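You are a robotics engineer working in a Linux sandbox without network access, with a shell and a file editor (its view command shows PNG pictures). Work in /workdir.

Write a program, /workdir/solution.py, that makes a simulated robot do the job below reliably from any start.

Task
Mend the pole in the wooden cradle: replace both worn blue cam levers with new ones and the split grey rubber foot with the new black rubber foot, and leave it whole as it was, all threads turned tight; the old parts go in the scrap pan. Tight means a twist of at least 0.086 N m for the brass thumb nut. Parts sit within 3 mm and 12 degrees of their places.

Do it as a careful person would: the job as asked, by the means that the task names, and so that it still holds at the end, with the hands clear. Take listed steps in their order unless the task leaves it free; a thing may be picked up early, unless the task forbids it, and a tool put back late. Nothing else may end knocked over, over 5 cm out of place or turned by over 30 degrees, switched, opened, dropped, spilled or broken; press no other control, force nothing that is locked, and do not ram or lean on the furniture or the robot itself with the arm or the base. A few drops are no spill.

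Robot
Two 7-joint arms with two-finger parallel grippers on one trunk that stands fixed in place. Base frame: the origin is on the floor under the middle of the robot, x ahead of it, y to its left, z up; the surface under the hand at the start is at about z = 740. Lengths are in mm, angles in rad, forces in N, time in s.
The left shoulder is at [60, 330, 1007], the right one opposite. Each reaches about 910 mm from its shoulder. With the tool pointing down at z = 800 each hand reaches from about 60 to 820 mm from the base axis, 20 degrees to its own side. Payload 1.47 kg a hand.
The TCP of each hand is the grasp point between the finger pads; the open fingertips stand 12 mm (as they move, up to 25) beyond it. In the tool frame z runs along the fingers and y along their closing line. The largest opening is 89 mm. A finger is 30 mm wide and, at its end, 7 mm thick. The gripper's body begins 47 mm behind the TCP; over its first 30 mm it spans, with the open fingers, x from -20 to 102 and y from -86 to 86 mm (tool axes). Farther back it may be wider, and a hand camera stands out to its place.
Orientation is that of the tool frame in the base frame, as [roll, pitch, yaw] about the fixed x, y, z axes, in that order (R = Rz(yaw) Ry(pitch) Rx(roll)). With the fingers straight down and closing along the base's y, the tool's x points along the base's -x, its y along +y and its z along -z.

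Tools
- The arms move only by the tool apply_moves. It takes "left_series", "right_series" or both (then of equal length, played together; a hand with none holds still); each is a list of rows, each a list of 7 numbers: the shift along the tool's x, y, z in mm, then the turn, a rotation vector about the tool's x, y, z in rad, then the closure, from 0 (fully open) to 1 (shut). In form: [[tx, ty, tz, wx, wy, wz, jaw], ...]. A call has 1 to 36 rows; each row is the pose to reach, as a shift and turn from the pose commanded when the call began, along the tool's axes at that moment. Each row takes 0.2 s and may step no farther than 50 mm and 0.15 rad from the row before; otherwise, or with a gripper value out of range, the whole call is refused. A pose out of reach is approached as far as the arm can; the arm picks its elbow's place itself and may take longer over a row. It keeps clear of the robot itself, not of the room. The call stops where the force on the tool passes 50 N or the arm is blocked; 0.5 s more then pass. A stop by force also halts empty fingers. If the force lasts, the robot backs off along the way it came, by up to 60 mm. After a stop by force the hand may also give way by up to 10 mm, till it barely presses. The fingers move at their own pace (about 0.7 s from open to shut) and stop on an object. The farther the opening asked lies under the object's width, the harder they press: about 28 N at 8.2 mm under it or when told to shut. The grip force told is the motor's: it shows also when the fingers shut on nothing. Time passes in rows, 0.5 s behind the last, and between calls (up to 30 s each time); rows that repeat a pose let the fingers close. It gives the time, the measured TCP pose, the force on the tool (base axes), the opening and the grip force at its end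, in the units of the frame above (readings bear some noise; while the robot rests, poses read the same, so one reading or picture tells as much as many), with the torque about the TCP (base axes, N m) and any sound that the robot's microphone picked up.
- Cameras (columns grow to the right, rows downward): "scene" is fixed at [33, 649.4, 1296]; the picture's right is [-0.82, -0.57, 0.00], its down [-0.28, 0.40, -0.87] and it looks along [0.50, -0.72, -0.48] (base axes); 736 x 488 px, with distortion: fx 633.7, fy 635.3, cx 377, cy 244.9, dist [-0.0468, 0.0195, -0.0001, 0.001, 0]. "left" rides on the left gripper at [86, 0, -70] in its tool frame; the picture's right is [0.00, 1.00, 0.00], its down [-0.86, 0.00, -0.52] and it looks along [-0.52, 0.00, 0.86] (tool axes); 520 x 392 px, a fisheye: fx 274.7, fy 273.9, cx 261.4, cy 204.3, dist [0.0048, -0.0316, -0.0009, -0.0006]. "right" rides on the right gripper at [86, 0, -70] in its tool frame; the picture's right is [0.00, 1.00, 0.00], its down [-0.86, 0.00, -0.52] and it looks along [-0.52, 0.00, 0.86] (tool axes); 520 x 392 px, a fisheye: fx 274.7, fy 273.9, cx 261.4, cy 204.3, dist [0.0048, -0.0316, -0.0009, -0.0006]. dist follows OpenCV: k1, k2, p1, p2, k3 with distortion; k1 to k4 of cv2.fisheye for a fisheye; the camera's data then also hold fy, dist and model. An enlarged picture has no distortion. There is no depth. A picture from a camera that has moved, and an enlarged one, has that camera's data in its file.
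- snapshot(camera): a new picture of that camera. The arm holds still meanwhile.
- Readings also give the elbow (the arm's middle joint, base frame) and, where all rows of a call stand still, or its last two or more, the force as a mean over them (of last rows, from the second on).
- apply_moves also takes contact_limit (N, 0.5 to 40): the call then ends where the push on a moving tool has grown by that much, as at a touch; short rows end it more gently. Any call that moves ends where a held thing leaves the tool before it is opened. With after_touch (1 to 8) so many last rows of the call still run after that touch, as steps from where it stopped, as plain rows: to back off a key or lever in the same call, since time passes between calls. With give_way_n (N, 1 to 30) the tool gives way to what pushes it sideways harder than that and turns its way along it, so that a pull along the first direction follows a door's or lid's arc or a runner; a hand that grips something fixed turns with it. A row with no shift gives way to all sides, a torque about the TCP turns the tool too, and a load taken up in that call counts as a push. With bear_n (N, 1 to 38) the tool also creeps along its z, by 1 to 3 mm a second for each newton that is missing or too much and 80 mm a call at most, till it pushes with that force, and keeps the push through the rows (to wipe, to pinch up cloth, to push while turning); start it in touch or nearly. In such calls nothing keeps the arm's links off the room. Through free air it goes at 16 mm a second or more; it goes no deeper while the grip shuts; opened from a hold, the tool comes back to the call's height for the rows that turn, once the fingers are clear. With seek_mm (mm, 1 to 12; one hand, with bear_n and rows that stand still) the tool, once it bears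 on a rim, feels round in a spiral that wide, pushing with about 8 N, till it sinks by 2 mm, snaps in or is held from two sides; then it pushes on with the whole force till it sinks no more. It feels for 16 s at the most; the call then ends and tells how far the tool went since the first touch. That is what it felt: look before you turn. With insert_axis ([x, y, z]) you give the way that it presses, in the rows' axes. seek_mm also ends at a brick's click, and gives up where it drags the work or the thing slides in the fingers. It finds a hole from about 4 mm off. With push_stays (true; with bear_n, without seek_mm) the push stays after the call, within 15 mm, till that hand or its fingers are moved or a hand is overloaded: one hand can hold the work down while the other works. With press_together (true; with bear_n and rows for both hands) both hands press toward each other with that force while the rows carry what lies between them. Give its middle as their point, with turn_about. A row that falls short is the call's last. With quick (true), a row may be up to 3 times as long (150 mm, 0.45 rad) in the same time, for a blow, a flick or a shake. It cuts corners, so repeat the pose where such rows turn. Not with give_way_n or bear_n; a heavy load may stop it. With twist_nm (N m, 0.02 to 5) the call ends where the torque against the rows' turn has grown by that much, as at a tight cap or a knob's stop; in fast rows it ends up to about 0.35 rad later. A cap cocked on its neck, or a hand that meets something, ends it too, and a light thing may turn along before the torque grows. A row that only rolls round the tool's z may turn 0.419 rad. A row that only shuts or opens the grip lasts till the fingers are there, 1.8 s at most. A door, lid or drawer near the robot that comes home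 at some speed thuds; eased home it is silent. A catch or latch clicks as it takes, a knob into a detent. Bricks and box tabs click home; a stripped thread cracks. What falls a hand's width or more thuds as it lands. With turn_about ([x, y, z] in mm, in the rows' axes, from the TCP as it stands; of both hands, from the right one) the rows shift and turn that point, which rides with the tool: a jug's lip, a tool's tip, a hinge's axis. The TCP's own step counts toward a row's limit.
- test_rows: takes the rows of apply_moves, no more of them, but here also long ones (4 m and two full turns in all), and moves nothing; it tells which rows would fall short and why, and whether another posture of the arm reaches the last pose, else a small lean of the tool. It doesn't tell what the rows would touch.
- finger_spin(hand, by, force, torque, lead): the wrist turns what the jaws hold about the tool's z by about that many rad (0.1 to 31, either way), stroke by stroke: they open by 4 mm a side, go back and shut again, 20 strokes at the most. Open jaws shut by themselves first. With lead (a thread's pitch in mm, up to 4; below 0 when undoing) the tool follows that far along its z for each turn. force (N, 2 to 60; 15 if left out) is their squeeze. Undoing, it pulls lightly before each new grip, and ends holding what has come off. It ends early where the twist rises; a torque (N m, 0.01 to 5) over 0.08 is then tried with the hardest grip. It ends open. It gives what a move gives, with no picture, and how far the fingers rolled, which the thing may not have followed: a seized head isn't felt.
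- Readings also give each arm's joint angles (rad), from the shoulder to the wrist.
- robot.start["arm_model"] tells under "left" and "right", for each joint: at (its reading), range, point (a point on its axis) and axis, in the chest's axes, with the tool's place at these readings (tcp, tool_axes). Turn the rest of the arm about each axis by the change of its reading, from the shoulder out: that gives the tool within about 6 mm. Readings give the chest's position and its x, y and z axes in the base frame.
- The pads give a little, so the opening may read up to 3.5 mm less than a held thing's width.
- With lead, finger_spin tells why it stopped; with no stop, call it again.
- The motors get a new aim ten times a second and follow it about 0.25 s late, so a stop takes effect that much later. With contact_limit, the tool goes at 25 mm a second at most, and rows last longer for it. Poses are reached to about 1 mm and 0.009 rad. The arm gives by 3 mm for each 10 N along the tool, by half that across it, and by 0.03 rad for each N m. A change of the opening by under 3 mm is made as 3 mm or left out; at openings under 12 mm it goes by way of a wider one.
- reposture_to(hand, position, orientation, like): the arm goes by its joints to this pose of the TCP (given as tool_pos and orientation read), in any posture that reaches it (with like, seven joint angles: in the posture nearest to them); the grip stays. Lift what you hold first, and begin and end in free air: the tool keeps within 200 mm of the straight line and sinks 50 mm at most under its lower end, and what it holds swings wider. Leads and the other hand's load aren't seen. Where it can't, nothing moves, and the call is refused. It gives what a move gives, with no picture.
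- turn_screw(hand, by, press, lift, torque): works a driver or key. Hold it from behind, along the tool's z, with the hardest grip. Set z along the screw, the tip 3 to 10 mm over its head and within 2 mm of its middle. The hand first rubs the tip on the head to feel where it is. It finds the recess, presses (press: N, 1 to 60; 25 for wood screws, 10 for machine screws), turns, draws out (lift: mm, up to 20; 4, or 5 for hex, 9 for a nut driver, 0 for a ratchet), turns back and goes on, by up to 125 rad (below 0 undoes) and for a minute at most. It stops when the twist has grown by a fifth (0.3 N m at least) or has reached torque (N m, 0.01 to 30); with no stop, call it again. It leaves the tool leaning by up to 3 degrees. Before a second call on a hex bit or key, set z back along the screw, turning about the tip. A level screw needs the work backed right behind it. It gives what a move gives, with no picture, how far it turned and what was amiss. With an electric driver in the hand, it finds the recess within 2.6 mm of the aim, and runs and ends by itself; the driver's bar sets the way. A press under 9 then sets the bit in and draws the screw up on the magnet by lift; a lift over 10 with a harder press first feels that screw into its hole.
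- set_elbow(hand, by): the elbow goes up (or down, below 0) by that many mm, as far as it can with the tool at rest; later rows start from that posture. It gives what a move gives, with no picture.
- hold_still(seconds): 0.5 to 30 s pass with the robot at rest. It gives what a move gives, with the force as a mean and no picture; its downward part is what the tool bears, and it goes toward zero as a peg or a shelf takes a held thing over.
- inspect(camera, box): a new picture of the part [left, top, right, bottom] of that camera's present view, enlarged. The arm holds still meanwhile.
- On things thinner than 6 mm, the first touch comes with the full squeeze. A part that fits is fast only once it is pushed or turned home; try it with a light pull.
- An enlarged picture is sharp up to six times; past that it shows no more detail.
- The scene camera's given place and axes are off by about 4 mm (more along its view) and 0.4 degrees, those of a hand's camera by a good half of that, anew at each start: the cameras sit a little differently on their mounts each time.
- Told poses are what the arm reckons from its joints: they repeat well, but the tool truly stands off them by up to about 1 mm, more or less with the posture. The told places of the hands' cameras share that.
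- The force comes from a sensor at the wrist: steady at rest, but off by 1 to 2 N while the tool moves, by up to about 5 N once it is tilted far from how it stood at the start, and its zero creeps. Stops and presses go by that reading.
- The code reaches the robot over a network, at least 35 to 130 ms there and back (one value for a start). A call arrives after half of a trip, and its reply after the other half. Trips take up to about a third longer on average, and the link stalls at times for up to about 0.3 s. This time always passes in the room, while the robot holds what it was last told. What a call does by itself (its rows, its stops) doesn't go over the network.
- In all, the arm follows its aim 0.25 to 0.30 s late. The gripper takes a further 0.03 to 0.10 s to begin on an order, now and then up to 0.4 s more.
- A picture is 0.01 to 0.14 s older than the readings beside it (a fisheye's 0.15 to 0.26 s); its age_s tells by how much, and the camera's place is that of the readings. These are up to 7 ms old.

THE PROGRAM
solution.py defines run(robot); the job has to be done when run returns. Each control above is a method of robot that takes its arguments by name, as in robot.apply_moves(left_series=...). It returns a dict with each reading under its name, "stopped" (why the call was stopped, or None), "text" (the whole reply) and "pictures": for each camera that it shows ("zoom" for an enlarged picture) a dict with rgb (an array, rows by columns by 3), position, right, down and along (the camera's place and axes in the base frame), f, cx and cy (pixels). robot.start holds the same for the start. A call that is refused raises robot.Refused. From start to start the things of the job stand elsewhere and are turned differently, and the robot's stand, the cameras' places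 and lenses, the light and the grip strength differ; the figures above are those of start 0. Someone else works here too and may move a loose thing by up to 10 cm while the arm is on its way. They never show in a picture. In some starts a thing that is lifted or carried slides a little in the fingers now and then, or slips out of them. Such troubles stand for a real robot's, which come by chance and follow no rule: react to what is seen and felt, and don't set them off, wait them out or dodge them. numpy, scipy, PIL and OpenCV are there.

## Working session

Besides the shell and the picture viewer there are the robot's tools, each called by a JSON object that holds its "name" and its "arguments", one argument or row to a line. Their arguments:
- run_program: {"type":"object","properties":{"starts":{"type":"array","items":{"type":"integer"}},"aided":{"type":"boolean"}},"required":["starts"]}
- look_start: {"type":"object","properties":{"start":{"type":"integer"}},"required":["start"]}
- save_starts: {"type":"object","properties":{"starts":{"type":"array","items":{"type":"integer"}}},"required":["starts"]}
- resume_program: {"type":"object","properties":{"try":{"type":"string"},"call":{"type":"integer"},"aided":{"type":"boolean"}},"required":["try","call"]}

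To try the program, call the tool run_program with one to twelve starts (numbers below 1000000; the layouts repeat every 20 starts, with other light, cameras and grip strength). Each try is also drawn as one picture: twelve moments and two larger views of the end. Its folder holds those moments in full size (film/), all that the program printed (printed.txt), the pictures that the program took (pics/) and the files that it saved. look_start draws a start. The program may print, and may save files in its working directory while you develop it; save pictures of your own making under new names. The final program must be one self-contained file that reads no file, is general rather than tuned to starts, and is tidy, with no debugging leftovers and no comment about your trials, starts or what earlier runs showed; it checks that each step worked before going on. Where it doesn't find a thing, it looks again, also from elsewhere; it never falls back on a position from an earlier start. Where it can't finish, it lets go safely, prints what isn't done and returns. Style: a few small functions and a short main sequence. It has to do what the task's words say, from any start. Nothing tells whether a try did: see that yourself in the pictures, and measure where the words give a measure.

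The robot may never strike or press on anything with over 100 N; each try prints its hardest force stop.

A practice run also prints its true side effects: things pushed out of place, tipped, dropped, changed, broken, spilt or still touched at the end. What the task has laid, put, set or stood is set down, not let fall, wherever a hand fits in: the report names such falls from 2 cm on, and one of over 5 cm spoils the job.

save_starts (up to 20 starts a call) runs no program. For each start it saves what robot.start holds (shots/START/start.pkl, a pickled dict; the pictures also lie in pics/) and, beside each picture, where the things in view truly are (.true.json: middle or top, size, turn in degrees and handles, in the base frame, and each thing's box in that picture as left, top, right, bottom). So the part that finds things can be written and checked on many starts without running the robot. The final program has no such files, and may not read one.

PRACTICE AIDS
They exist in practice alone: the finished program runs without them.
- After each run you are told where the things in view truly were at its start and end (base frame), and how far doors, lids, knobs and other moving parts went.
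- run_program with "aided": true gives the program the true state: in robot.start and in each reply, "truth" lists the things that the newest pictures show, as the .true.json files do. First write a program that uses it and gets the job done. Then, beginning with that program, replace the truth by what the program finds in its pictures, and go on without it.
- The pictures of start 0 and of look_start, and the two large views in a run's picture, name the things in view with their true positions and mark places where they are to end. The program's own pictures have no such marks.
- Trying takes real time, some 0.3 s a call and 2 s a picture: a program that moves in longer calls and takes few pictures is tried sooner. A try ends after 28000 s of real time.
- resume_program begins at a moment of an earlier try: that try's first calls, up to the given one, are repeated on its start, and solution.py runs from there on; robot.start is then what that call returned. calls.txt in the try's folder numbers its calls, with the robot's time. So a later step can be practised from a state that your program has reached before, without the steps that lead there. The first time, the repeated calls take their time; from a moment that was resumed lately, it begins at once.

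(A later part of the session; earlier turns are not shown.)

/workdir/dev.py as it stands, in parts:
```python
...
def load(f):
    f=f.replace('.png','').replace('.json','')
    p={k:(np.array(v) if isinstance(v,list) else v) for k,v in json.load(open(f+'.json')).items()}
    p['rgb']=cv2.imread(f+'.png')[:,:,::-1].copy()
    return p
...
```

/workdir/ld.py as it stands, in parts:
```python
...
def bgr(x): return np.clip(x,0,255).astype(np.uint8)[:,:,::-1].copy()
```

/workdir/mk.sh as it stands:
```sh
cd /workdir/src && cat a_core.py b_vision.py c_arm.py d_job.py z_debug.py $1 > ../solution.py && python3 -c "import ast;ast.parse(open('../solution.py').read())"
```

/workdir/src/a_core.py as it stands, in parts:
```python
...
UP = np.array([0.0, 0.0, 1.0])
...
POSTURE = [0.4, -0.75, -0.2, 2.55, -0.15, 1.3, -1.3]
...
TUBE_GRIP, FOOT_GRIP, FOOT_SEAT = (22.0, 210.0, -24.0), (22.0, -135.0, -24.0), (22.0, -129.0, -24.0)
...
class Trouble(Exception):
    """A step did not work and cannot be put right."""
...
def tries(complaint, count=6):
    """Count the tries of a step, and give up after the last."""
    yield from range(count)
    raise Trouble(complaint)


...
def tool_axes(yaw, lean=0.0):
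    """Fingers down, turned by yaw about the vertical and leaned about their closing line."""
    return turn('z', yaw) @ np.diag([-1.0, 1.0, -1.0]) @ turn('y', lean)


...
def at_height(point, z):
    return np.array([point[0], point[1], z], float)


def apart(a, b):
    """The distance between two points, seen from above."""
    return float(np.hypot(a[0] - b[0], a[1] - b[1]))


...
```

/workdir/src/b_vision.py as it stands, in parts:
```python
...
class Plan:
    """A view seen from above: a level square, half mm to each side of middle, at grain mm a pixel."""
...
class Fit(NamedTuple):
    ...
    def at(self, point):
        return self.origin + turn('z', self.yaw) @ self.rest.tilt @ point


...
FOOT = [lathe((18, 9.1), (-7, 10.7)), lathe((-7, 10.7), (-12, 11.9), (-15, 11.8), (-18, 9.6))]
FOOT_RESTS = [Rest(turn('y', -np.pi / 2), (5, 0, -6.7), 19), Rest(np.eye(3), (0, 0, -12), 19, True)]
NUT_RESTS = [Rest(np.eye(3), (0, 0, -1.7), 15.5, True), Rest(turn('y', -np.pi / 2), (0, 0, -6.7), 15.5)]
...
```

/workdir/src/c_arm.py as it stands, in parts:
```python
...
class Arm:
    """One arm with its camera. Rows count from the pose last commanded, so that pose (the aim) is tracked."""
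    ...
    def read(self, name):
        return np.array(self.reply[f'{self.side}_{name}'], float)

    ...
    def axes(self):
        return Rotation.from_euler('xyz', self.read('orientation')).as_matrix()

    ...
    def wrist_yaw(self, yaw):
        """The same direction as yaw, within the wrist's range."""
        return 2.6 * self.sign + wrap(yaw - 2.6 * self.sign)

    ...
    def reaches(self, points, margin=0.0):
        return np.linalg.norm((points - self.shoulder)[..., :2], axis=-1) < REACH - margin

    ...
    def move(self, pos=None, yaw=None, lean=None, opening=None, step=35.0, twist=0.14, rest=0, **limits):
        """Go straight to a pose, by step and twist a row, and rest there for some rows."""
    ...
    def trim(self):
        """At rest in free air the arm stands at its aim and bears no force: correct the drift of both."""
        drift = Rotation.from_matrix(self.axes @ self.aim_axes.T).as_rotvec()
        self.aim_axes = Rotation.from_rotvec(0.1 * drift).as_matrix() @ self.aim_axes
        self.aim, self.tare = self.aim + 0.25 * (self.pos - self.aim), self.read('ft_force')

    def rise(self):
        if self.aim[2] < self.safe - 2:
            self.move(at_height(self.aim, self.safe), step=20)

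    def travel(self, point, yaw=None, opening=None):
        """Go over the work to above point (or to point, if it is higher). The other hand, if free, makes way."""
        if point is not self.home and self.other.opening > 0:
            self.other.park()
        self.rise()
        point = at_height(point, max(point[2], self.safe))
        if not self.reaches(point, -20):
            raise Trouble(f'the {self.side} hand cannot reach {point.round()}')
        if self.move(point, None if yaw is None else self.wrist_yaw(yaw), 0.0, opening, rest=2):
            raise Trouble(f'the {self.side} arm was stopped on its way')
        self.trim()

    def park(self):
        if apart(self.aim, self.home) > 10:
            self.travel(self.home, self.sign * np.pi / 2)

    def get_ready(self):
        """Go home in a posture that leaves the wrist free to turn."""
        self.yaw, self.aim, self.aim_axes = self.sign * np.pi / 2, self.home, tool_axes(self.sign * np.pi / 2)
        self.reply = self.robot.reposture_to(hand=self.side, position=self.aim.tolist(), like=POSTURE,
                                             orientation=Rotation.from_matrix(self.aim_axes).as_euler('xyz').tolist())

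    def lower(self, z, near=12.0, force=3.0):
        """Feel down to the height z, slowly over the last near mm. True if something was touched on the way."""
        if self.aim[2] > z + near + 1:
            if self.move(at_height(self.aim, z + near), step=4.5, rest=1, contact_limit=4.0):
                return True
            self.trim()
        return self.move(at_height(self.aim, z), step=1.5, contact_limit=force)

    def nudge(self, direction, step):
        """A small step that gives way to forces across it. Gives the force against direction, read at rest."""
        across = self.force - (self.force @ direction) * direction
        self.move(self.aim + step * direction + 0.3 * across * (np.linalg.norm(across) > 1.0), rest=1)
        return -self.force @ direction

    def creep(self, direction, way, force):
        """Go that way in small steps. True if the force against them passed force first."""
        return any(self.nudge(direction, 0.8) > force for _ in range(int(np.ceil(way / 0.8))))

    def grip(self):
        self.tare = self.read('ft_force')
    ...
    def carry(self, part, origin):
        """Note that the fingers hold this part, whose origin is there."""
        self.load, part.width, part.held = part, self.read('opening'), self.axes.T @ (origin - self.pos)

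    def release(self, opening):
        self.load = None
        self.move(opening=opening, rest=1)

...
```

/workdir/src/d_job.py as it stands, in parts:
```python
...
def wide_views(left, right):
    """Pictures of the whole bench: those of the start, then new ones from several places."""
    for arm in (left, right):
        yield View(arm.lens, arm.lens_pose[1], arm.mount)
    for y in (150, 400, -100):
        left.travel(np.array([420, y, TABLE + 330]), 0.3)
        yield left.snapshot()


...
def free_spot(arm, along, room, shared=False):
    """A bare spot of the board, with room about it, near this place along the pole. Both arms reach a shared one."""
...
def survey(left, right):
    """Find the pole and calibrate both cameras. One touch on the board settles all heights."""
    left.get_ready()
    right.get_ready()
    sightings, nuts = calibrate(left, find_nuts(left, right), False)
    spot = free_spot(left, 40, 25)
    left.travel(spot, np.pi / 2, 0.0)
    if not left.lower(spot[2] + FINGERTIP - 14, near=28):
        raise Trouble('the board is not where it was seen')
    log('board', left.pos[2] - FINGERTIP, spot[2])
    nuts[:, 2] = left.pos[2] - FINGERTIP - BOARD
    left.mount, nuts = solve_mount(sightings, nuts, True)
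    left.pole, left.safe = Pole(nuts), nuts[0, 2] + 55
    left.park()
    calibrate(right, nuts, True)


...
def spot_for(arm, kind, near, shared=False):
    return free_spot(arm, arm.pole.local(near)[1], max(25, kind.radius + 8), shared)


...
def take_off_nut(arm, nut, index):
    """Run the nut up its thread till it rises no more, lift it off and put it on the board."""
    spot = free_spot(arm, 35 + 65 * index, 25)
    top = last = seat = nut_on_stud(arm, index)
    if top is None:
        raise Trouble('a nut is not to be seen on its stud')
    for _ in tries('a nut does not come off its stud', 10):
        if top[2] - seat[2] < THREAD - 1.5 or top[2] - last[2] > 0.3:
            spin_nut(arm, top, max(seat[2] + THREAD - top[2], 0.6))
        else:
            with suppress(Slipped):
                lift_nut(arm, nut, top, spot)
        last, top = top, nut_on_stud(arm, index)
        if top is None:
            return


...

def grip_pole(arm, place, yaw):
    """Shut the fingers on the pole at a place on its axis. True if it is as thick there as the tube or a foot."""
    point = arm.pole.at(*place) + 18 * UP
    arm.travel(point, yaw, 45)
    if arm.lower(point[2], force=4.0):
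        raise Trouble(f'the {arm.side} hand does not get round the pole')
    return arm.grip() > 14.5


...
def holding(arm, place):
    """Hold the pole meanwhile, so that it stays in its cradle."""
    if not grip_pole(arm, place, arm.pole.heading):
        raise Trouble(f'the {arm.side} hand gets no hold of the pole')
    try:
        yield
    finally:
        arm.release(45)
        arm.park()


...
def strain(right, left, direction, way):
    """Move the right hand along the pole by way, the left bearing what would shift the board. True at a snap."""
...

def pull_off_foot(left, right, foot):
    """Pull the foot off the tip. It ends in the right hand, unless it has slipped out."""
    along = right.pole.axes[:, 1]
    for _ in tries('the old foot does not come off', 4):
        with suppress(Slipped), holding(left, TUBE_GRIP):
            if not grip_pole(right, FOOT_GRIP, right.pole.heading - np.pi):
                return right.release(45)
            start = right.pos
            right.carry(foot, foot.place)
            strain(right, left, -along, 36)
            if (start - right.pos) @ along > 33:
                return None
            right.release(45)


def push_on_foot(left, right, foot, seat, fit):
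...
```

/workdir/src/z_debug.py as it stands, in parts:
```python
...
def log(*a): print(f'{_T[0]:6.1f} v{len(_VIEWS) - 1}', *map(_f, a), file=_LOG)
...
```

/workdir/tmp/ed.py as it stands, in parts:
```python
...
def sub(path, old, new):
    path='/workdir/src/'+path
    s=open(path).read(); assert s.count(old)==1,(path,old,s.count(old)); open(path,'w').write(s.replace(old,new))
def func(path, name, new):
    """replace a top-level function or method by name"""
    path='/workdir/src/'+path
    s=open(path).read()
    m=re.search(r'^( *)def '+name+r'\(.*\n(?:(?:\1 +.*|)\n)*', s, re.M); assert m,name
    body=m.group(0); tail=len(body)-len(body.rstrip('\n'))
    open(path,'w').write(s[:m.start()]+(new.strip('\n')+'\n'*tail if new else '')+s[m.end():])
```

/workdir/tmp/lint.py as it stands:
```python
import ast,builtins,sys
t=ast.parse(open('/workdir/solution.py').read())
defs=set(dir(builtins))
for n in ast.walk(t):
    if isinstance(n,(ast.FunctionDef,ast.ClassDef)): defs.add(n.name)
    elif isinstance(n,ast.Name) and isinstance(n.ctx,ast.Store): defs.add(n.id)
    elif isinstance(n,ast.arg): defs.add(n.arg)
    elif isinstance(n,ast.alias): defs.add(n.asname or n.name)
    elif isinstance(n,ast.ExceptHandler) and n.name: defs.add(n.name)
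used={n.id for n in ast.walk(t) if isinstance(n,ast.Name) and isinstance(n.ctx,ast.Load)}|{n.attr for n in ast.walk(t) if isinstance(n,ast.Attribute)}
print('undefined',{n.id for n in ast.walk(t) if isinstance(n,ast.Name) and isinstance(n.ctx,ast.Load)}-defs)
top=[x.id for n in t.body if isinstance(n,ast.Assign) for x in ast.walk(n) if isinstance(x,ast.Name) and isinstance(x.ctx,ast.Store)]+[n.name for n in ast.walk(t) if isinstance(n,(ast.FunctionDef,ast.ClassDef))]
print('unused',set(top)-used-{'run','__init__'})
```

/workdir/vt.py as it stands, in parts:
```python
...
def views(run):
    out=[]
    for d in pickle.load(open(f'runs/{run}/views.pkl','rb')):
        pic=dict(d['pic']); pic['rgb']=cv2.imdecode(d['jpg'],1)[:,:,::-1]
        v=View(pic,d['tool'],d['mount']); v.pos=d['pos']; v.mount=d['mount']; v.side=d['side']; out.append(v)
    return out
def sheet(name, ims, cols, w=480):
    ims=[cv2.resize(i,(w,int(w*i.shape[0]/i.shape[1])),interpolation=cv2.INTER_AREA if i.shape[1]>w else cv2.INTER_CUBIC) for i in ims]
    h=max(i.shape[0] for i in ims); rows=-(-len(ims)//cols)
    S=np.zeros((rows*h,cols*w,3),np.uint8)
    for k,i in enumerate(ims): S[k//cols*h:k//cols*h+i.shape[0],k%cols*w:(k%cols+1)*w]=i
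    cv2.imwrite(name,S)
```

```bash
cd /workdir; cat > tmp/sh.sh <<'E'
grep -v '~' runs/$1/log.txt | grep -vE " (ring|meeting|strain|mount|spot|hole|examine) " | cut -c1-${2:-120}
E
sh tmp/sh.sh 019_start61 110 | awk '{$1="";print}' | tr '\n' '|' | cut -c1-5200; echo; echo; grep -E "EVENT|examine|seen|wide|picked" runs/019_start70/log.txt | cut -c1-130 | head -70
```

```text
 v0 nuts 1.82 [639.8 146.5 810.0] [639.8 221.4 810.0] [640.8 202.8 810.0]| v5 board 754.10 754.67| v13 measured 2.73 [0.2 -0.2 0.1]| v16 measured 2.73 [0.9 0.4 4.9]| v19 measured 2.73 [0.6 -0.1 5.1]| v19 nut lifted [0.3 -0.3 -0.3]| v19 set down [0.2 -0.1 -1.4]| v22 measured 2.73 [-0.0 1.2 -9.6]| v26 measured 2.73 [0.1 75.3 0.2]| v29 measured 2.73 [1.0 75.8 4.9]| v32 measured 2.73 [1.1 75.9 5.1]| v32 nut lifted [-0.6 -0.3 -0.2]| v32 set down [-0.1 -0.1 -1.5]| v35 measured 2.73 [0.4 76.9 -9.8]| v38 seen old lever 0.79 rest 0 [1.4 18.6 -17.7] yaw -0.06| v39 picked old lever [0.3 0.2 0.4] [5.6] 0.00 0.00| v39 set down [0.6 -0.5 1.5]| v42 seen old lever 0.00 rest 0 [0.0 0.0 -21.0] yaw -0.13| v43 pan 0.96 [609.6 -137.6 790.1]| v46 seen old lever 0.81 rest 0 [-67.4 -100.4 -50.9] yaw 0.03| v46 EVENT right [573.4 59.0 865.0] None None True| v46 picked old lever [0.9 -5.4 0.7] [5.6] 0 0.00| v46 set down [-0.7 -0.0 -1.3]| v47 pan 0.95 [605.6 -139.6 790.1]| v50 seen old lever 0.78 rest 0 [2.0 93.4 -17.7] yaw -0.10| v51 EVENT right [648.2 -1.5 869.0] None None True| v51 picked old lever [-2.3 -0.4 -0.1] [5.6] 0.00 0.00| v51 set down [0.2 -0.5 1.5]| v54 seen old lever 0.00 rest 0 [-0.0 75.0 -21.0] yaw -0.00| v55 pan 0.95 [595.6 -139.6 790.1]| v58 seen old lever 0.81 rest 0 [-70.9 -102.0 -51.1] yaw 0.00| v58 picked old lever [0.2 -0.2 -0.1] [5.6] 0 0.00| v58 EVENT right [569.9 61.0 861.2] None None True| v58 set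 down [-0.7 -0.2 -1.3]| v59 pan 0.95 [595.6 -139.6 790.1]| v62 measured 1.50 [-5.0 -0.5 -1.8]| v65 seen new lever 0.88 rest 0 [-79.1 183.1 -45.2] yaw -0.13| v65 picked new lever [0.6 0.0 -0.1] [5.6] 0 0.00| v66 in hand [37.0 5.0 26.8] [-0.1 -1.1 -0.0] [-0.0 0.1 -0.0]| v66 over stud miss [0.2 0.2 19.5] depth 19.50 [-0.5 1.1 3.8]| v69 seen new lever 0.78 rest 0 [-3.5 17.0 -17.4] yaw -0.07| v72 measured 1.50 [-3.8 74.4 -1.6]| v75 seen new lever 0.92 rest 0 [-78.0 283.0 -45.1] yaw -0.13| v75 picked new lever [-0.1 0.3 -0.0] [5.6] 0 0.00| v76 in hand [37.2 4.2 26.8] [0.1 -0.5 0.1] [0.0 -0.1 0.0]| v76 over stud miss [-0.2 0.2 19.1] depth 19.12 [-0.9 0.5 4.2]| v79 seen new lever 0.74 rest 0 [-2.6 91.9 -17.9] yaw -0.07| v82 measured 1.50 [-4.8 -0.6 -1.8]| v85 seen nut 0.83 rest 0 [-74.7 35.4 -49.4] yaw -1.57| v85 picked nut [-0.0 0.4 0.7] [15.9] 0 0.00| v86 in hand [-0.0 0.4 18.2] [0.1 -1.2 0.1] [-0.0 0.0 -0.0]| v86 over stud miss [0.2 -0.1 5.1] depth 5.08 [0.2 -0.6 3.0]| v89 measured 2.73 [-5.1 -0.8 5.2]| v92 measured 2.73 [-4.9 -0.6 0.9]| v92 tighten False 2.30 [0.0]| v92 tighten False 2.30 [0.0]| v92 tighten True 0.58 [0.0 1.0 1.3 1.5]| v95 measured 2.73 [-4.4 0.3 0.1]| v98 measured 1.50 [-3.7 75.3 -1.8]| v101 seen nut 0.83 rest 0 [-74.7 100.4 -49.5] yaw -1.57| v101 picked nut [-0.3 -0.3 -0.3] [15.9] 0 0.00| v102 in hand [0.3 -0.3 17.2] [-0.1 -0.3 -0.1] [-0.0 0.2 -0.0]| v102 over stud miss [-0.1 -0.2 4.9] depth 4.89 [-0.6 0.1 2.7]| v105 measured 2.73 [-4.2 75.4 4.9]| v108 measured 2.73 [-3.4 75.4 0.7]| v108 tighten False 2.30 [0.0]| v108 tighten False 2.30 [0.0]| v108 tighten True 0.94 [0.0 0.3 0.3 0.3 0.6 0.8 0.8 0.9 1.1 1.0 1.3 1.5]| v111 measured 2.73 [-3.6 75.5 0.1]| v112 pan 0.96 [595.6 -139.6 790.1]| v112 EVENT right [646.5 -2.6 883.1] None None True| v115 seen old foot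 0.67 rest 0 [16.3 -129.0 -23.6] yaw -3.14| v115 EVENT right [658.2 -7.8 805.3] pop None False| v115 eased [-0.1 0.1 -0.2] [-2.1 -1.9 -0.2]| v115 set down [0.6 0.7 6.0]| v116 pan 0.95 [597.6 -139.6 790.1]| v119 seen new foot 0.74 rest 0 [-81.7 -34.9 -44.7] yaw -3.14| v119 picked new foot [0.4 0.8 1.8] [16.8] 0 0.00| v119 EVENT right [655.0 12.9 806.0] snap None False| v119 eased [0.6 -2.5 -0.3] [0.4 2.6 -0.1]| v119 foot [1.5 0.4 -0.7] True| v122 seen new foot 0.72 rest 0 [18.6 -130.5 -23.8] yaw -3.14| v122 foot check True|


 396.5 v38 examine old lever [7.8] [0.0 0.0 -21.0]
 396.5 v38 seen old lever 0.78 rest 0 [1.7 16.1 -17.8] yaw -0.07
 426.9 v39 picked old lever [0.1 0.6 -0.0] [5.6] 0.00 0.00
 458.6 v42 examine old lever [0.0] [0.0 0.0 -21.0]
 458.6 v42 seen old lever 0.00 rest 0 [0.0 0.0 -21.0] yaw 0.13
 476.3 v46 examine old lever [7.9 3.9 3.6 5.0] [-70.8 -103.4 -48.0]
 476.3 v46 seen old lever 0.89 rest 0 [-69.4 -100.6 -51.5] yaw -0.00
 493.4 v46 picked old lever [0.4 0.1 0.2] [5.6] 0 0.00
 528.3 v50 examine old lever [7.5] [-0.0 75.0 -21.0]
 528.3 v50 seen old lever 0.75 rest 0 [1.5 91.3 -18.1] yaw -0.07
 564.1 v51 picked old lever [-0.0 -0.3 0.6] [5.6] 0.00 0.00
 596.4 v54 examine old lever [0.0] [-0.0 75.0 -21.0]
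 596.4 v54 seen old lever 0.00 rest 0 [-0.0 75.0 -21.0] yaw -3.14
 612.8 v58 examine old lever [7.8 3.9 3.6 5.0] [-70.8 -103.4 -48.0]
 612.8 v58 seen old lever 0.88 rest 0 [-69.1 -101.5 -51.4] yaw -0.00
 628.7 v58 picked old lever [0.1 0.5 0.2] [5.6] 0 0.00
 671.5 v65 examine new lever [7.6 4.1 3.5 5.3] [-78.0 183.0 -48.0]
 671.5 v65 seen new lever 0.86 rest 0 [-76.7 183.0 -45.1] yaw -0.10
 686.9 v65 picked new lever [0.2 0.5 -0.5] [5.6] 0 0.00
 738.2 v69 examine new lever [7.3] [0.0 0.0 -21.0]
 738.2 v69 seen new lever 0.73 rest 0 [2.4 16.3 -17.5] yaw -0.10
 755.3 v75 examine new lever [7.8 3.9 3.5 5.2] [-78.0 283.0 -48.0]
 755.3 v75 seen new lever 0.88 rest 0 [-76.9 282.8 -45.4] yaw -0.10
 773.3 v75 picked new lever [-0.4 -0.3 0.2] [5.6] 0 0.00
 823.2 v79 examine new lever [7.6] [-0.0 75.0 -21.0]
 823.2 v79 seen new lever 0.76 rest 0 [1.7 91.6 -17.9] yaw -0.10
 839.3 v85 examine nut [6.8 5.1] [-70.0 35.0 -48.0]
 839.3 v85 seen nut 0.78 rest 0 [-69.7 34.8 -49.5] yaw -1.57
 850.5 v85 picked nut [0.4 0.2 0.1] [15.8] 0 0.00
 877.1 v86 EVENT not over stud
 909.9 v93 examine nut [6.8 5.1] [-64.0 9.3 -48.0]
 909.9 v93 seen nut 0.78 rest 0 [-63.5 8.8 -49.6] yaw -1.57
 923.2 v93 picked nut [0.4 0.1 -0.7] [15.5] 0 0.00
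1089.7 v109 examine nut [7.0 5.2] [-70.0 100.0 -48.0]
1089.7 v109 seen nut 0.80 rest 0 [-69.4 99.7 -50.0] yaw -1.57
1100.5 v109 picked nut [-0.5 -0.4 -0.3] [15.8] 0 0.00
1264.3 v123 examine old foot [6.4] [22.0 -129.0 -24.0]
1264.3 v123 seen old foot 0.64 rest 0 [20.9 -130.5 -24.4] yaw 3.14
1295.6 v123 EVENT right [559.0 -101.2 804.3] pop None False
1336.2 v127 examine new foot [7.3 2.2] [-78.0 -35.0 -48.0]
1336.2 v127 seen new foot 0.73 rest 0 [-78.3 -40.5 -47.2] yaw -3.07
1350.9 v127 picked new foot [-0.2 -0.1 4.0] [16.8] 0 0.00
1382.4 v127 EVENT right [558.5 -87.4 805.9] snap None False
1403.0 v130 examine new foot [7.1] [22.0 -129.0 -24.0]
1403.0 v130 seen new foot 0.71 rest 0 [21.6 -130.5 -24.1] yaw 3.14
```

```bash
cd /workdir; grep -E '~r|EVENT' runs/019_start61/log.txt | awk '$1>425 && $1<660' | sed -e 's/F \[[^]]*\]//' -e 's/stopped in row.*J/STOP J/' | cut -c1-125 | head -48; grep -B3 "not over stud" runs/019_start70/log.txt | cut -c1-130; cat > tmp/v6.py <<'E'
exec(open('vt.py').read())
V=views('019_start70'); W=views('019_start61')
sheet('tmp/a.png',[bgr(v.picture['rgb']) for v in (V[125],V[126],V[127],V[86],V[121],V[122],V[123],W[118])],4,390)
E
sed -i 's/^exec(open(.src\/a_core.py.).read());/exec(open("src\/a_core.py").read());/' vt.py; python3 tmp/v6.py
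```

```text
 425.5   ~r [658.3 10.2 815.3] e [0.5 -0.1 -0.8] y -4.71  op 44.8 12   J 0.9 1.1 -0.8 1.0 0.7 1.3 1.8
 427.8   ~r [658.3 10.0 803.7] e [0.4 -0.2 -0.4] y -4.71  op 44.8 8   J 0.9 1.1 -0.8 1.0 0.8 1.3 1.8
 429.2   ~r [658.2 9.9 803.5] e [0.3 -0.3 -0.6] y -4.71  op 22.8 2   J 0.9 1.1 -0.8 1.0 0.8 1.3 1.8
 444.4   ~r [658.2 9.8 803.5] e [0.3 -0.4 -0.6] y -4.71  op 45.2 2   J 0.9 1.1 -0.8 1.0 0.8 1.3 1.8
 445.8   ~r [658.5 9.7 864.4] e [0.6 -0.5 -0.7] y -4.71  op 45.2 4   J 0.9 1.1 -0.8 1.0 0.7 1.4 1.8
 450.5   ~r [346.2 -390.4 988.8] e [-0.6 -0.5 0.3] y -1.98  op 45.2 20   J 1.0 -1.1 -0.8 2.5 -0.7 1.6 -0.6
 452.2   ~r [299.5 -449.4 1007.2] e [-0.6 0.5 0.2] y -1.57  op 45.2 5   J 0.9 -1.3 -0.8 2.5 -0.8 1.8 -1.1
 480.8   ~r [576.2 -145.1 1020.9] e [0.6 -0.5 0.8] y -1.57  op 45.2 14   J 2.5 -0.6 -1.8 1.6 -0.6 1.5 -0.8
 483.7   ~r [568.4 45.2 864.7] e [1.2 -0.5 -0.4] y -1.57  op 88.8 10   J 3.1 -1.0 -2.0 1.4 -0.9 1.4 -0.5
 485.3   ~r [568.4 45.1 865.0] e [0.9 -0.4 -0.0] y -0.40  op 88.8 5   J 3.0 -1.1 -1.8 1.4 -1.1 1.4 -1.6
 487.6   ~r [568.5 45.3 864.6] e [1.0 -0.2 -0.4] y -2.20  op 88.8 7   J 3.1 -1.0 -2.0 1.4 -1.0 1.4 0.2
 489.8   ~r [568.5 45.1 865.0] e [1.0 -0.4 -0.0] y -4.00  op 88.8 7   J 3.1 -1.0 -2.0 1.4 -0.9 1.4 2.0
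 498.3   ~r [573.4 59.0 865.0] e [1.3 -5.1 -0.1] y -4.68  op 19.2 7   J 3.1 -1.4 -1.5 1.3 -1.4 1.6 2.6
 498.3 v46 EVENT right [573.4 59.0 865.0] None None True
 502.0   ~r [573.0 58.6 802.4] e [-0.4 -0.4 -0.1] y -4.55  op 19.2 15   J 3.0 -1.4 -1.6 1.3 -1.4 1.6 2.6
 504.2   ~r [573.1 58.7 791.2] e [-0.2 -0.2 0.7] y -4.55  op 19.2 8   J 3.0 -1.4 -1.6 1.3 -1.4 1.5 2.6
 505.5   ~r [573.0 58.7 791.2] e [-0.3 -0.2 0.7] y -4.55  op 5.6 2   J 3.0 -1.4 -1.6 1.3 -1.4 1.5 2.6
 507.2   ~r [573.1 58.7 805.0] e [-0.2 -0.2 0.5] y -4.55  op 5.6 5   J 3.0 -1.4 -1.6 1.3 -1.4 1.6 2.6
 508.9   ~r [574.4 56.8 865.5] e [1.1 -2.1 0.4] y -4.55  op 5.6 4   J 3.1 -1.4 -1.5 1.3 -1.4 1.7 2.6
 514.4   ~r [572.8 -150.0 866.2] e [-0.1 0.3 1.1] y -1.57  op 5.6 24   J 2.4 -1.5 -1.4 1.8 -1.5 1.8 -0.5
 517.2   ~r [572.6 -150.8 825.1] e [-0.3 -0.6 0.9] y -1.57  op 5.6 11   J 2.4 -1.5 -1.4 1.8 -1.5 1.7 -0.5
 522.4   ~r [572.2 -150.3 794.9] e [-0.6 0.0 23.8] y -1.57  op 5.6 36 STOP J 2.4 -1.6 -1.5 1.8 -1.6 1.7 -0.5
 523.6   ~r [572.2 -150.3 794.9] e [-0.6 0.0 0.0] y -1.57  op 16.8 2   J 2.4 -1.6 -1.5 1.8 -1.6 1.7 -0.5
 525.1   ~r [571.9 -150.4 865.5] e [-0.9 -0.1 0.4] y -1.57  op 16.8 4   J 2.4 -1.5 -1.4 1.8 -1.4 1.8 -0.5
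 527.2   ~r [574.6 -144.1 1020.4] e [-1.0 0.5 0.3] y -1.57  op 16.8 7   J 2.6 -1.3 -1.2 1.5 -1.3 2.0 -0.5
 530.9   ~r [300.0 -449.9 1007.5] e [-0.1 0.0 0.5] y -1.57  op 16.8 14   J 1.5 -1.8 -0.7 2.4 -1.0 2.3 -0.7
 559.3   ~r [611.0 -49.9 883.4] e [-0.0 -0.2 -0.2] y -4.30  op 44.8 20   J 2.8 -1.1 -1.8 1.4 -1.1 1.5 2.2
 560.6   ~r [648.2 -1.5 869.0] e [-9.5 -11.8 3.9] y -4.71  op 44.8 5   J 3.1 -1.4 -1.6 1.0 -1.4 1.7 2.5
 560.6 v51 EVENT right [648.2 -1.5 869.0] None None True
 564.7   ~r [649.1 -2.1 816.0] e [0.9 -0.6 -0.1] y -4.64  op 44.8 13   J 3.0 -1.4 -1.6 1.1 -1.4 1.6 2.5
 567.0   ~r [649.7 -1.9 803.5] e [1.3 -0.2 -0.6] y -4.64  op 44.8 8   J 3.0 -1.4 -1.6 1.1 -1.4 1.6 2.5
 568.5   ~r [652.2 -2.3 804.9] e [3.8 -0.6 0.8] y -4.64  op 23.2 2   J 3.0 -1.4 -1.6 1.1 -1.4 1.6 2.5
 583.4   ~r [652.2 -2.8 804.8] e [3.8 -1.1 0.7] y -4.64  op 45.6 2   J 3.0 -1.4 -1.6 1.1 -1.4 1.6 2.5
 584.8   ~r [648.7 -2.1 864.8] e [0.3 -0.5 -0.3] y -4.64  op 45.6 4   J 3.1 -1.3 -1.6 1.0 -1.4 1.6 2.5
 590.4   ~r [332.8 -408.6 993.4] e [1.0 0.5 -0.7] y -1.85  op 45.6 20   J 1.6 -1.8 -0.7 2.4 -1.0 2.2 -0.4
 592.7   ~r [300.1 -450.3 1005.9] e [0.0 -0.4 -1.1] y -1.57  op 45.6 4   J 1.4 -1.8 -0.7 2.4 -1.0 2.3 -0.7
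 622.1   ~r [575.2 -143.9 1020.3] e [-0.4 0.7 0.2] y -1.57  op 45.6 14   J 2.5 -1.2 -1.2 1.5 -1.2 1.9 -0.5
 625.0   ~r [567.3 44.9 864.5] e [0.1 -0.8 -0.6] y -1.57  op 88.8 10   J 3.0 -1.4 -1.5 1.4 -1.4 1.7 -0.3
 626.7   ~r [567.6 45.4 865.0] e [0.4 -0.1 0.0] y -0.40  op 88.8 5   J 3.0 -1.4 -1.5 1.3 -1.4 1.7 -1.5
 628.9   ~r [567.6 45.4 865.0] e [0.4 -0.1 0.0] y -2.20  op 88.8 7   J 3.0 -1.4 -1.5 1.3 -1.4 1.6 0.3
 631.1   ~r [567.4 45.3 864.3] e [0.2 -0.2 -0.7] y -4.00  op 88.8 7   J 3.0 -1.3 -1.6 1.3 -1.3 1.6 2.1
 639.8   ~r [570.6 60.3 865.0] e [1.4 -2.1 -0.1] y -4.71  op 18.8 8   J 3.1 -1.3 -1.6 1.3 -1.3 1.6 2.8
 643.5   ~r [569.5 62.0 802.0] e [-0.0 0.1 -0.3] y -4.71  op 18.8 15   J 3.0 -1.4 -1.7 1.3 -1.4 1.5 2.8
 645.8   ~r [569.4 62.3 790.2] e [-0.1 0.4 -0.1] y -4.71  op 18.8 8   J 3.0 -1.4 -1.7 1.3 -1.4 1.5 2.8
 647.3   ~r [569.4 62.2 790.2] e [-0.1 0.3 -0.1] y -4.71  op 5.6 2   J 3.0 -1.4 -1.7 1.3 -1.4 1.5 2.8
 649.0   ~r [569.3 62.0 803.8] e [-0.2 0.1 -0.5] y -4.71  op 5.6 5   J 3.0 -1.4 -1.7 1.3 -1.4 1.5 2.8
 650.5   ~r [569.9 61.0 861.2] e [0.4 -0.9 -3.9] y -4.71  op 5.6 4   J 3.1 -1.4 -1.6 1.3 -1.4 1.6 2.8
 650.5 v58 EVENT right [569.9 61.0 861.2] None None True
 875.1   ~l [538.1 43.4 839.8] e [0.4 -0.1 0.3] y 2.80 F [-0.1 -0.3 -0.3] op 15.8 2   J 1.1 0.5 -0.6 1.8 0.4 0.9 -0.1
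 876.1   ~l [537.9 43.6 840.9] e [0.2 0.1 0.6] y 2.80 F [0.0 -0.3 -0.4] op 15.8 2   J 1.1 0.5 -0.6 1.8 0.4 0.9 -0.1
 877.1   ~l [538.0 43.4 841.8] e [0.3 -0.1 0.7] y 2.80 F [-0.1 -0.3 -0.3] op 15.8 2   J 1.1 0.5 -0.6 1.8 0.4 0.9 -0.1
 877.1 v86 EVENT not over stud
```

View /workdir/tmp/a.png

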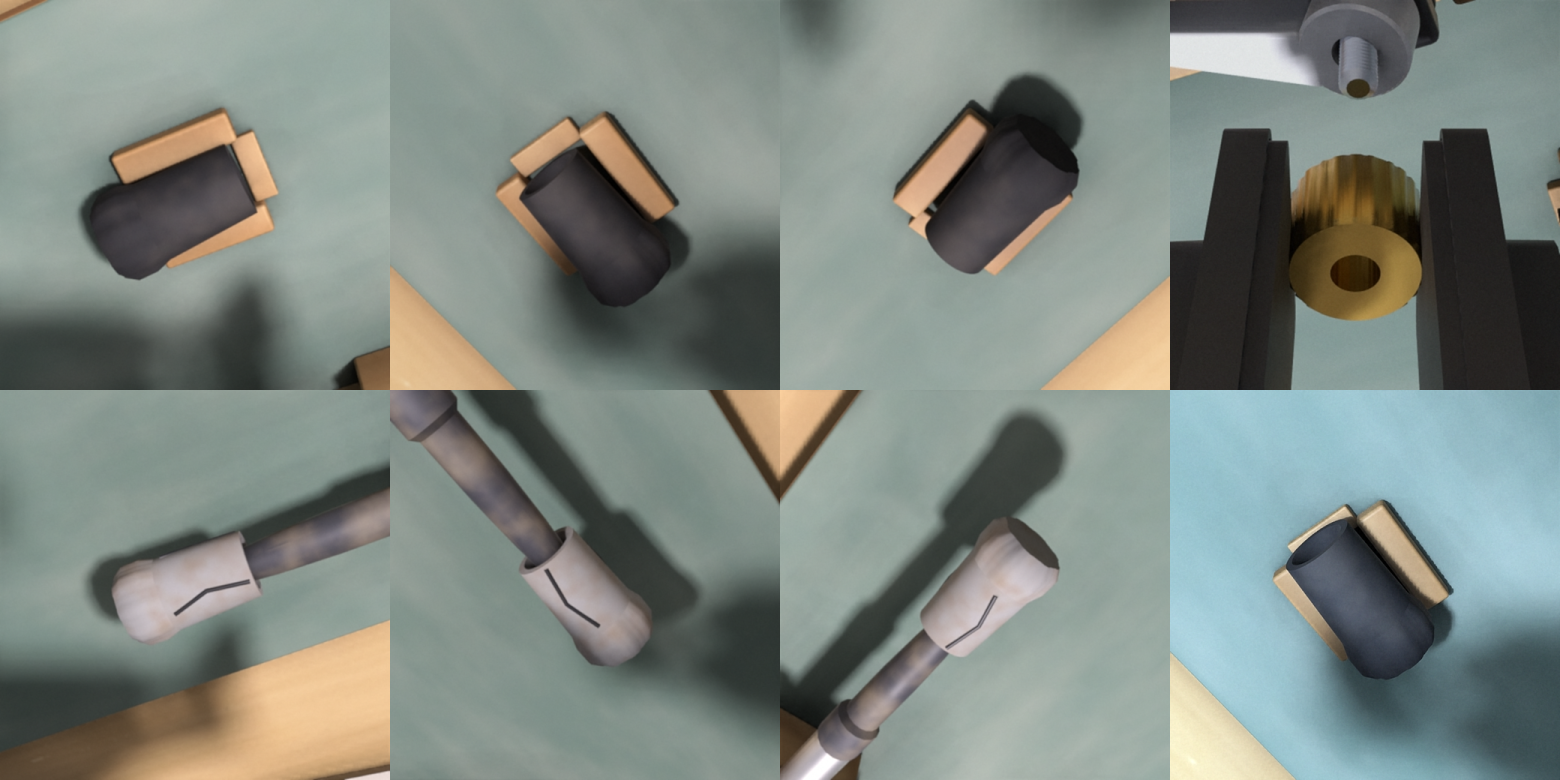

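```bash
cd /workdir; cat > tmp/j.py <<'E'
import sys,re,numpy as np
for r in sys.argv[1:]:
    for s in 'lr':
        J=np.array([l.split(' J ')[1].split() for l in open(f'runs/{r}/log.txt') if f'~{s} ' in l],float)
        print(r,s,'min',J.min(0),'max',J.max(0))
E
python3 tmp/j.py 019_start61 019_start70; grep -E "in hand|over stud|foot \[" runs/019_start70/log.txt | cut -c1-120; awk '$1>858 && $1<873' runs/019_start70/log.txt | cut -c1-100; cat > tmp/v6.py <<'E'
exec(open('vt.py').read())
V=views('019_start70')
ims=[]
for i,v in enumerate(V):
    if v.picture.get('model')=='fisheye':
        p=Plan(v,np.array([458,10,760.]),40,0.3)
        if p.seen.mean()>0.9 and apart(v.eye,[458,10])<170:
            im=bgr(np.exp(p.level)-12); cv2.putText(im,str(i),(5,20),0,0.7,(0,0,255),2); ims.append(im)
sheet('tmp/a.png',ims,6,200)
E
python3 tmp/v6.py
```

```text
019_start61 l min [ 0.5 -1.7 -2.3  1.4 -1.6  0.8 -2.7] max [ 2.8  0.9 -0.5  2.5  0.8  2.2  1.8]
019_start61 r min [ 0.5 -1.8 -2.   0.9 -1.6  0.8 -2.2] max [ 3.1  1.1 -0.   2.5  0.8  2.3  2.8]
019_start70 l min [ 0.3 -1.1 -2.8  1.6 -0.7  0.6 -2.9] max [2.4 1.1 0.1 2.5 1.2 1.6 1.3]
019_start70 r min [ 0.8 -1.6 -2.3  1.4 -1.3  0.8 -2.1] max [ 2.9  0.8 -0.2  2.6  0.7  2.1  2.7]
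 693.2 v66 in hand [37.4 4.6 26.3] [0.4 -0.4 0.2] [0.3 0.1 0.0]
 728.1 v66 over stud miss [-0.6 -0.7 19.2] depth 19.20 [-1.0 0.2 4.3]
 779.6 v76 in hand [36.7 4.0 26.9] [-0.3 0.2 -0.1] [-0.2 -0.1 0.0]
 813.4 v76 over stud miss [-0.2 -0.4 19.0] depth 19.01 [-0.2 0.0 2.9]
 856.5 v86 in hand [-0.4 0.1 17.6] [0.1 0.7 0.1] [0.0 0.3 -0.0]
 869.0 v86 over stud miss [0.2 0.4 2.4] depth 2.36 [-1.4 0.8 4.3]
 877.1 v86 EVENT not over stud
 929.3 v94 in hand [-0.3 0.0 16.8] [0.1 0.7 0.1] [0.1 0.3 0.0]
 944.7 v94 over stud miss [-0.2 -0.1 5.5] depth 5.46 [-1.3 0.4 2.8]
1106.6 v110 in hand [0.5 -0.4 17.2] [-0.3 1.0 -0.3] [-0.0 0.0 -0.0]
1123.1 v110 over stud miss [-0.3 -0.1 5.5] depth 5.54 [-0.6 0.2 2.7]
1264.3 v123 examine old foot [6.4] [22.0 -129.0 -24.0]
1336.2 v127 examine new foot [7.3 2.2] [-78.0 -35.0 -48.0]
1350.9 v127 picked new foot [-0.2 -0.1 4.0] [16.8] 0 0.00
1387.5 v127 foot [-0.0 -0.5 -2.1] True
1403.0 v130 examine new foot [7.1] [22.0 -129.0 -24.0]
 858.7   ~l [538.5 43.0 843.1] e [0.3 -0.2 0.4] y 2.80 F [-0.3 -0.2 -0.3] op 15.8 2   J 1.1 0.5 -0.6
 859.8   ~l [538.4 43.2 841.9] e [0.2 -0.0 0.0] y 2.80 F [-0.2 -0.3 -0.3] op 15.8 2   J 1.1 0.5 -0.6
 860.8   ~l [538.3 43.1 840.8] e [0.1 -0.1 -0.3] y 2.80 F [-0.2 -0.4 -0.2] op 15.8 2   J 1.1 0.5 -0.
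 861.8   ~l [538.3 43.1 841.0] e [0.1 -0.1 0.7] y 2.80 F [-0.1 -0.4 -0.3] op 15.8 2   J 1.1 0.5 -0.6
 862.8   ~l [538.6 43.3 839.9] e [0.4 0.1 0.4] y 2.80 F [0.0 -0.3 -0.3] op 15.8 2   J 1.1 0.5 -0.6 1
 863.9   ~l [538.4 43.1 838.6] e [0.2 -0.1 -0.1] y 2.80 F [0.1 -0.2 -0.4] op 15.8 2   J 1.1 0.5 -0.6
 864.9   ~l [538.4 43.2 837.8] e [0.2 -0.0 -0.1] y 2.80 F [0.1 -0.3 -0.1] op 15.8 2   J 1.1 0.5 -0.6
 865.9   ~l [538.4 43.1 838.0] e [0.2 -0.1 0.9] y 2.80 F [0.1 -0.2 -0.2] op 15.8 2   J 1.1 0.5 -0.6 
 866.9   ~l [538.3 42.9 836.6] e [0.1 -0.3 0.3] y 2.80 F [0.2 -0.2 -0.1] op 15.8 2   J 1.1 0.5 -0.6 
 867.9   ~l [538.3 42.7 836.5] e [0.1 -0.5 1.0] y 2.80 F [-0.3 0.0 1.9] op 15.8 2   J 1.1 0.5 -0.6 1
 869.0   ~l [538.2 42.8 836.3] e [0.0 -0.4 1.6] y 2.80 F [-1.4 0.5 4.3] op 15.8 2   J 1.1 0.5 -0.6 1
 869.0 v86 over stud miss [0.2 0.4 2.4] depth 2.36 [-1.4 0.8 4.3]
 870.0   ~l [537.9 43.7 835.7] e [0.2 0.2 0.2] y 2.80 F [0.1 -0.3 -0.3] op 15.8 2   J 1.1 0.5 -0.6 1
 871.0   ~l [538.0 43.5 836.8] e [0.3 0.0 0.5] y 2.80 F [0.0 -0.3 -0.2] op 15.8 2   J 1.1 0.5 -0.6 1
 872.0   ~l [537.9 43.8 837.7] e [0.2 0.3 0.6] y 2.80 F [0.1 -0.3 -0.2] op 15.8 2   J 1.1 0.5 -0.6 1
```

View /workdir/tmp/a.png

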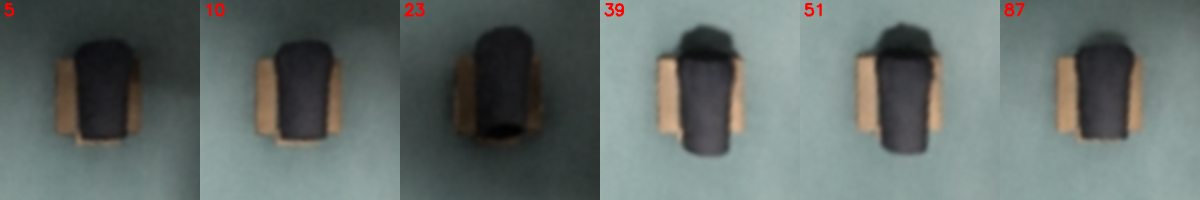

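```bash
cd /workdir; python3 - <<'E'
exec(open('tmp/ed.py').read())
func('c_arm.py','travel','''
    def travel(self, point, yaw=None, opening=None):
        """Go over the work to above point (or to point, if it is higher). The other hand, if free, makes way."""
        point, yaw = at_height(point, max(point[2], self.safe)), self.yaw if yaw is None else self.wrist_yaw(yaw)
        if apart(point, self.home) > 10 and self.other.opening > 0:
            self.other.park()
        if not self.reaches(point, -20):
            raise Trouble(f'the {self.side} hand cannot reach {point.round()}')
        for attempt in tries(f'the {self.side} arm was stopped on its way', 3):
            self.rise()
            self.move(point, yaw, 0.0, opening, rest=2)
            if np.linalg.norm(self.aim - point) < 2 and (attempt or abs(self.read('joint angles')[0]) < 2.8):
                return self.trim()
            log('EVENT unwind', self.side, self.pos - point, self.read('joint angles'))
            self.move(at_height(self.aim, max(self.aim[2], self.safe + 90)))
            self.reposture(self.aim, self.yaw)
''')
func('c_arm.py','park','''
    def reposture(self, point, yaw):
        """Go to a pose in free air in the plain posture, from which the joints wind away as the arm goes about."""
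        self.aim, self.yaw, self.lean, self.aim_axes = point, yaw, 0.0, tool_axes(yaw)
        self.reply = self.robot.reposture_to(hand=self.side, position=point.tolist(), like=POSTURE,
                                             orientation=Rotation.from_matrix(self.aim_axes).as_euler('xyz').tolist())

    def park(self):
        if apart(self.aim, self.home) > 10:
            self.travel(self.home, self.sign * np.pi / 2)
            self.reposture(self.home, self.sign * np.pi / 2)
''')
func('c_arm.py','get_ready','')
sub('d_job.py','''    left.get_ready()
    right.get_ready()
''','''    for arm in (left, right):
        arm.reposture(arm.home, arm.sign * np.pi / 2)
''')
func('c_arm.py','creep','''
    def creep(self, direction, way, force):
        """Go that way in small steps. True if the force against them passed force first, and giving way did not help."""
        return any(all(self.nudge(direction, step) > force for step in (0.8, 0, 0)) for _ in range(int(np.ceil(way / 0.8))))
''')
sub('b_vision.py','(5, 0, -6.7)','(5, 0, -5.5)')
sub('d_job.py','max(25, kind.radius + 8)','max(32, kind.radius + 8)')
sub('d_job.py','free_spot(arm, 35 + 65 * index, 25)','free_spot(arm, 35 + 65 * index, 32)')
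sub('d_job.py','''def grip_pole(arm, place, yaw):
    """Shut the fingers on the pole at a place on its axis. True if it is as thick there as the tube or a foot."""
    point = arm.pole.at(*place) + 18 * UP
    arm.travel(point, yaw, 45)
    if arm.lower(point[2], force=4.0):''','''def grip_pole(arm, point, yaw):
    """Shut the fingers on the pole at a point of its axis. True if it is as thick there as the tube or a foot."""
    arm.travel(point, yaw, 45)
    if arm.lower(point[2] + 18, force=4.0):''')
sub('d_job.py','grip_pole(arm, place, arm.pole.heading)','grip_pole(arm, arm.pole.at(*place), arm.pole.heading)')
func('d_job.py','pull_off_foot','''
def pull_off_foot(left, right, foot):
    """Pull the foot off the tip. It ends in the right hand, unless it has slipped out."""
    along, seat = right.pole.axes[:, 1], foot.place
    for _ in tries('the old foot does not come off', 4):
        with suppress(Slipped), holding(left, TUBE_GRIP):
            if not grip_pole(right, seat - 5 * along, right.pole.heading - np.pi):
                right.release(45)
                return
            right.carry(foot, seat)
            strain(right, left, -along, 36)
            if (seat - right.pos) @ along > 38:
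                return
            right.release(45)
''')
open('src/t_drop.py','w').write('''

# practice only: let carried parts fall at random
_D = dict(rng=None, at=None, way=0.0, n={})
_P = {'nut': 0.45, 'old lever': 0.4, 'new lever': 0.5, 'old foot': 0.6, 'new foot': 0.5}
_carry, _follow = Arm.carry, Arm.follow
def _carry2(self, part, origin):
    if _D['rng'] is None: _D['rng'] = np.random.default_rng(int(np.asarray(self.lens['rgb'], float).sum()) + _SEED)
    _carry(self, part, origin)
    name = part.kind.name
    hit = _D['rng'].random() < _P[name] and _D['n'].get(name, 0) < _MAX
    _D['at'], _D['way'] = (_D['rng'].uniform(28, 150) + (36 if name == 'old foot' else 0) if hit else None), 0.0
def _follow2(self, poses, **limits):
    if self.load and _D['at'] and poses[-1][3] == 0:
        p = self.aim
        for k, pose in enumerate(poses):
            _D['way'] += np.linalg.norm(pose[0] - p); p = pose[0]
            if _D['way'] > _D['at'] and not limits and len(poses) > 2:
                _D['at'] = None; _D['n'][self.load.kind.name] = _D['n'].get(self.load.kind.name, 0) + 1
                wide = float(self.load.width) + 9
                poses = poses[:k] + [(*pose[:3], wide)] * 2 + [(*pose[:3], 0)] * 2
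                break
    return _follow(self, poses, **limits)
Arm.carry, Arm.follow = _carry2, _follow2
_SEED, _MAX = 0, 2
''')
E
sh mk.sh t_drop.py; python3 tmp/lint.py
```

```text
undefined set()
unused set()
```

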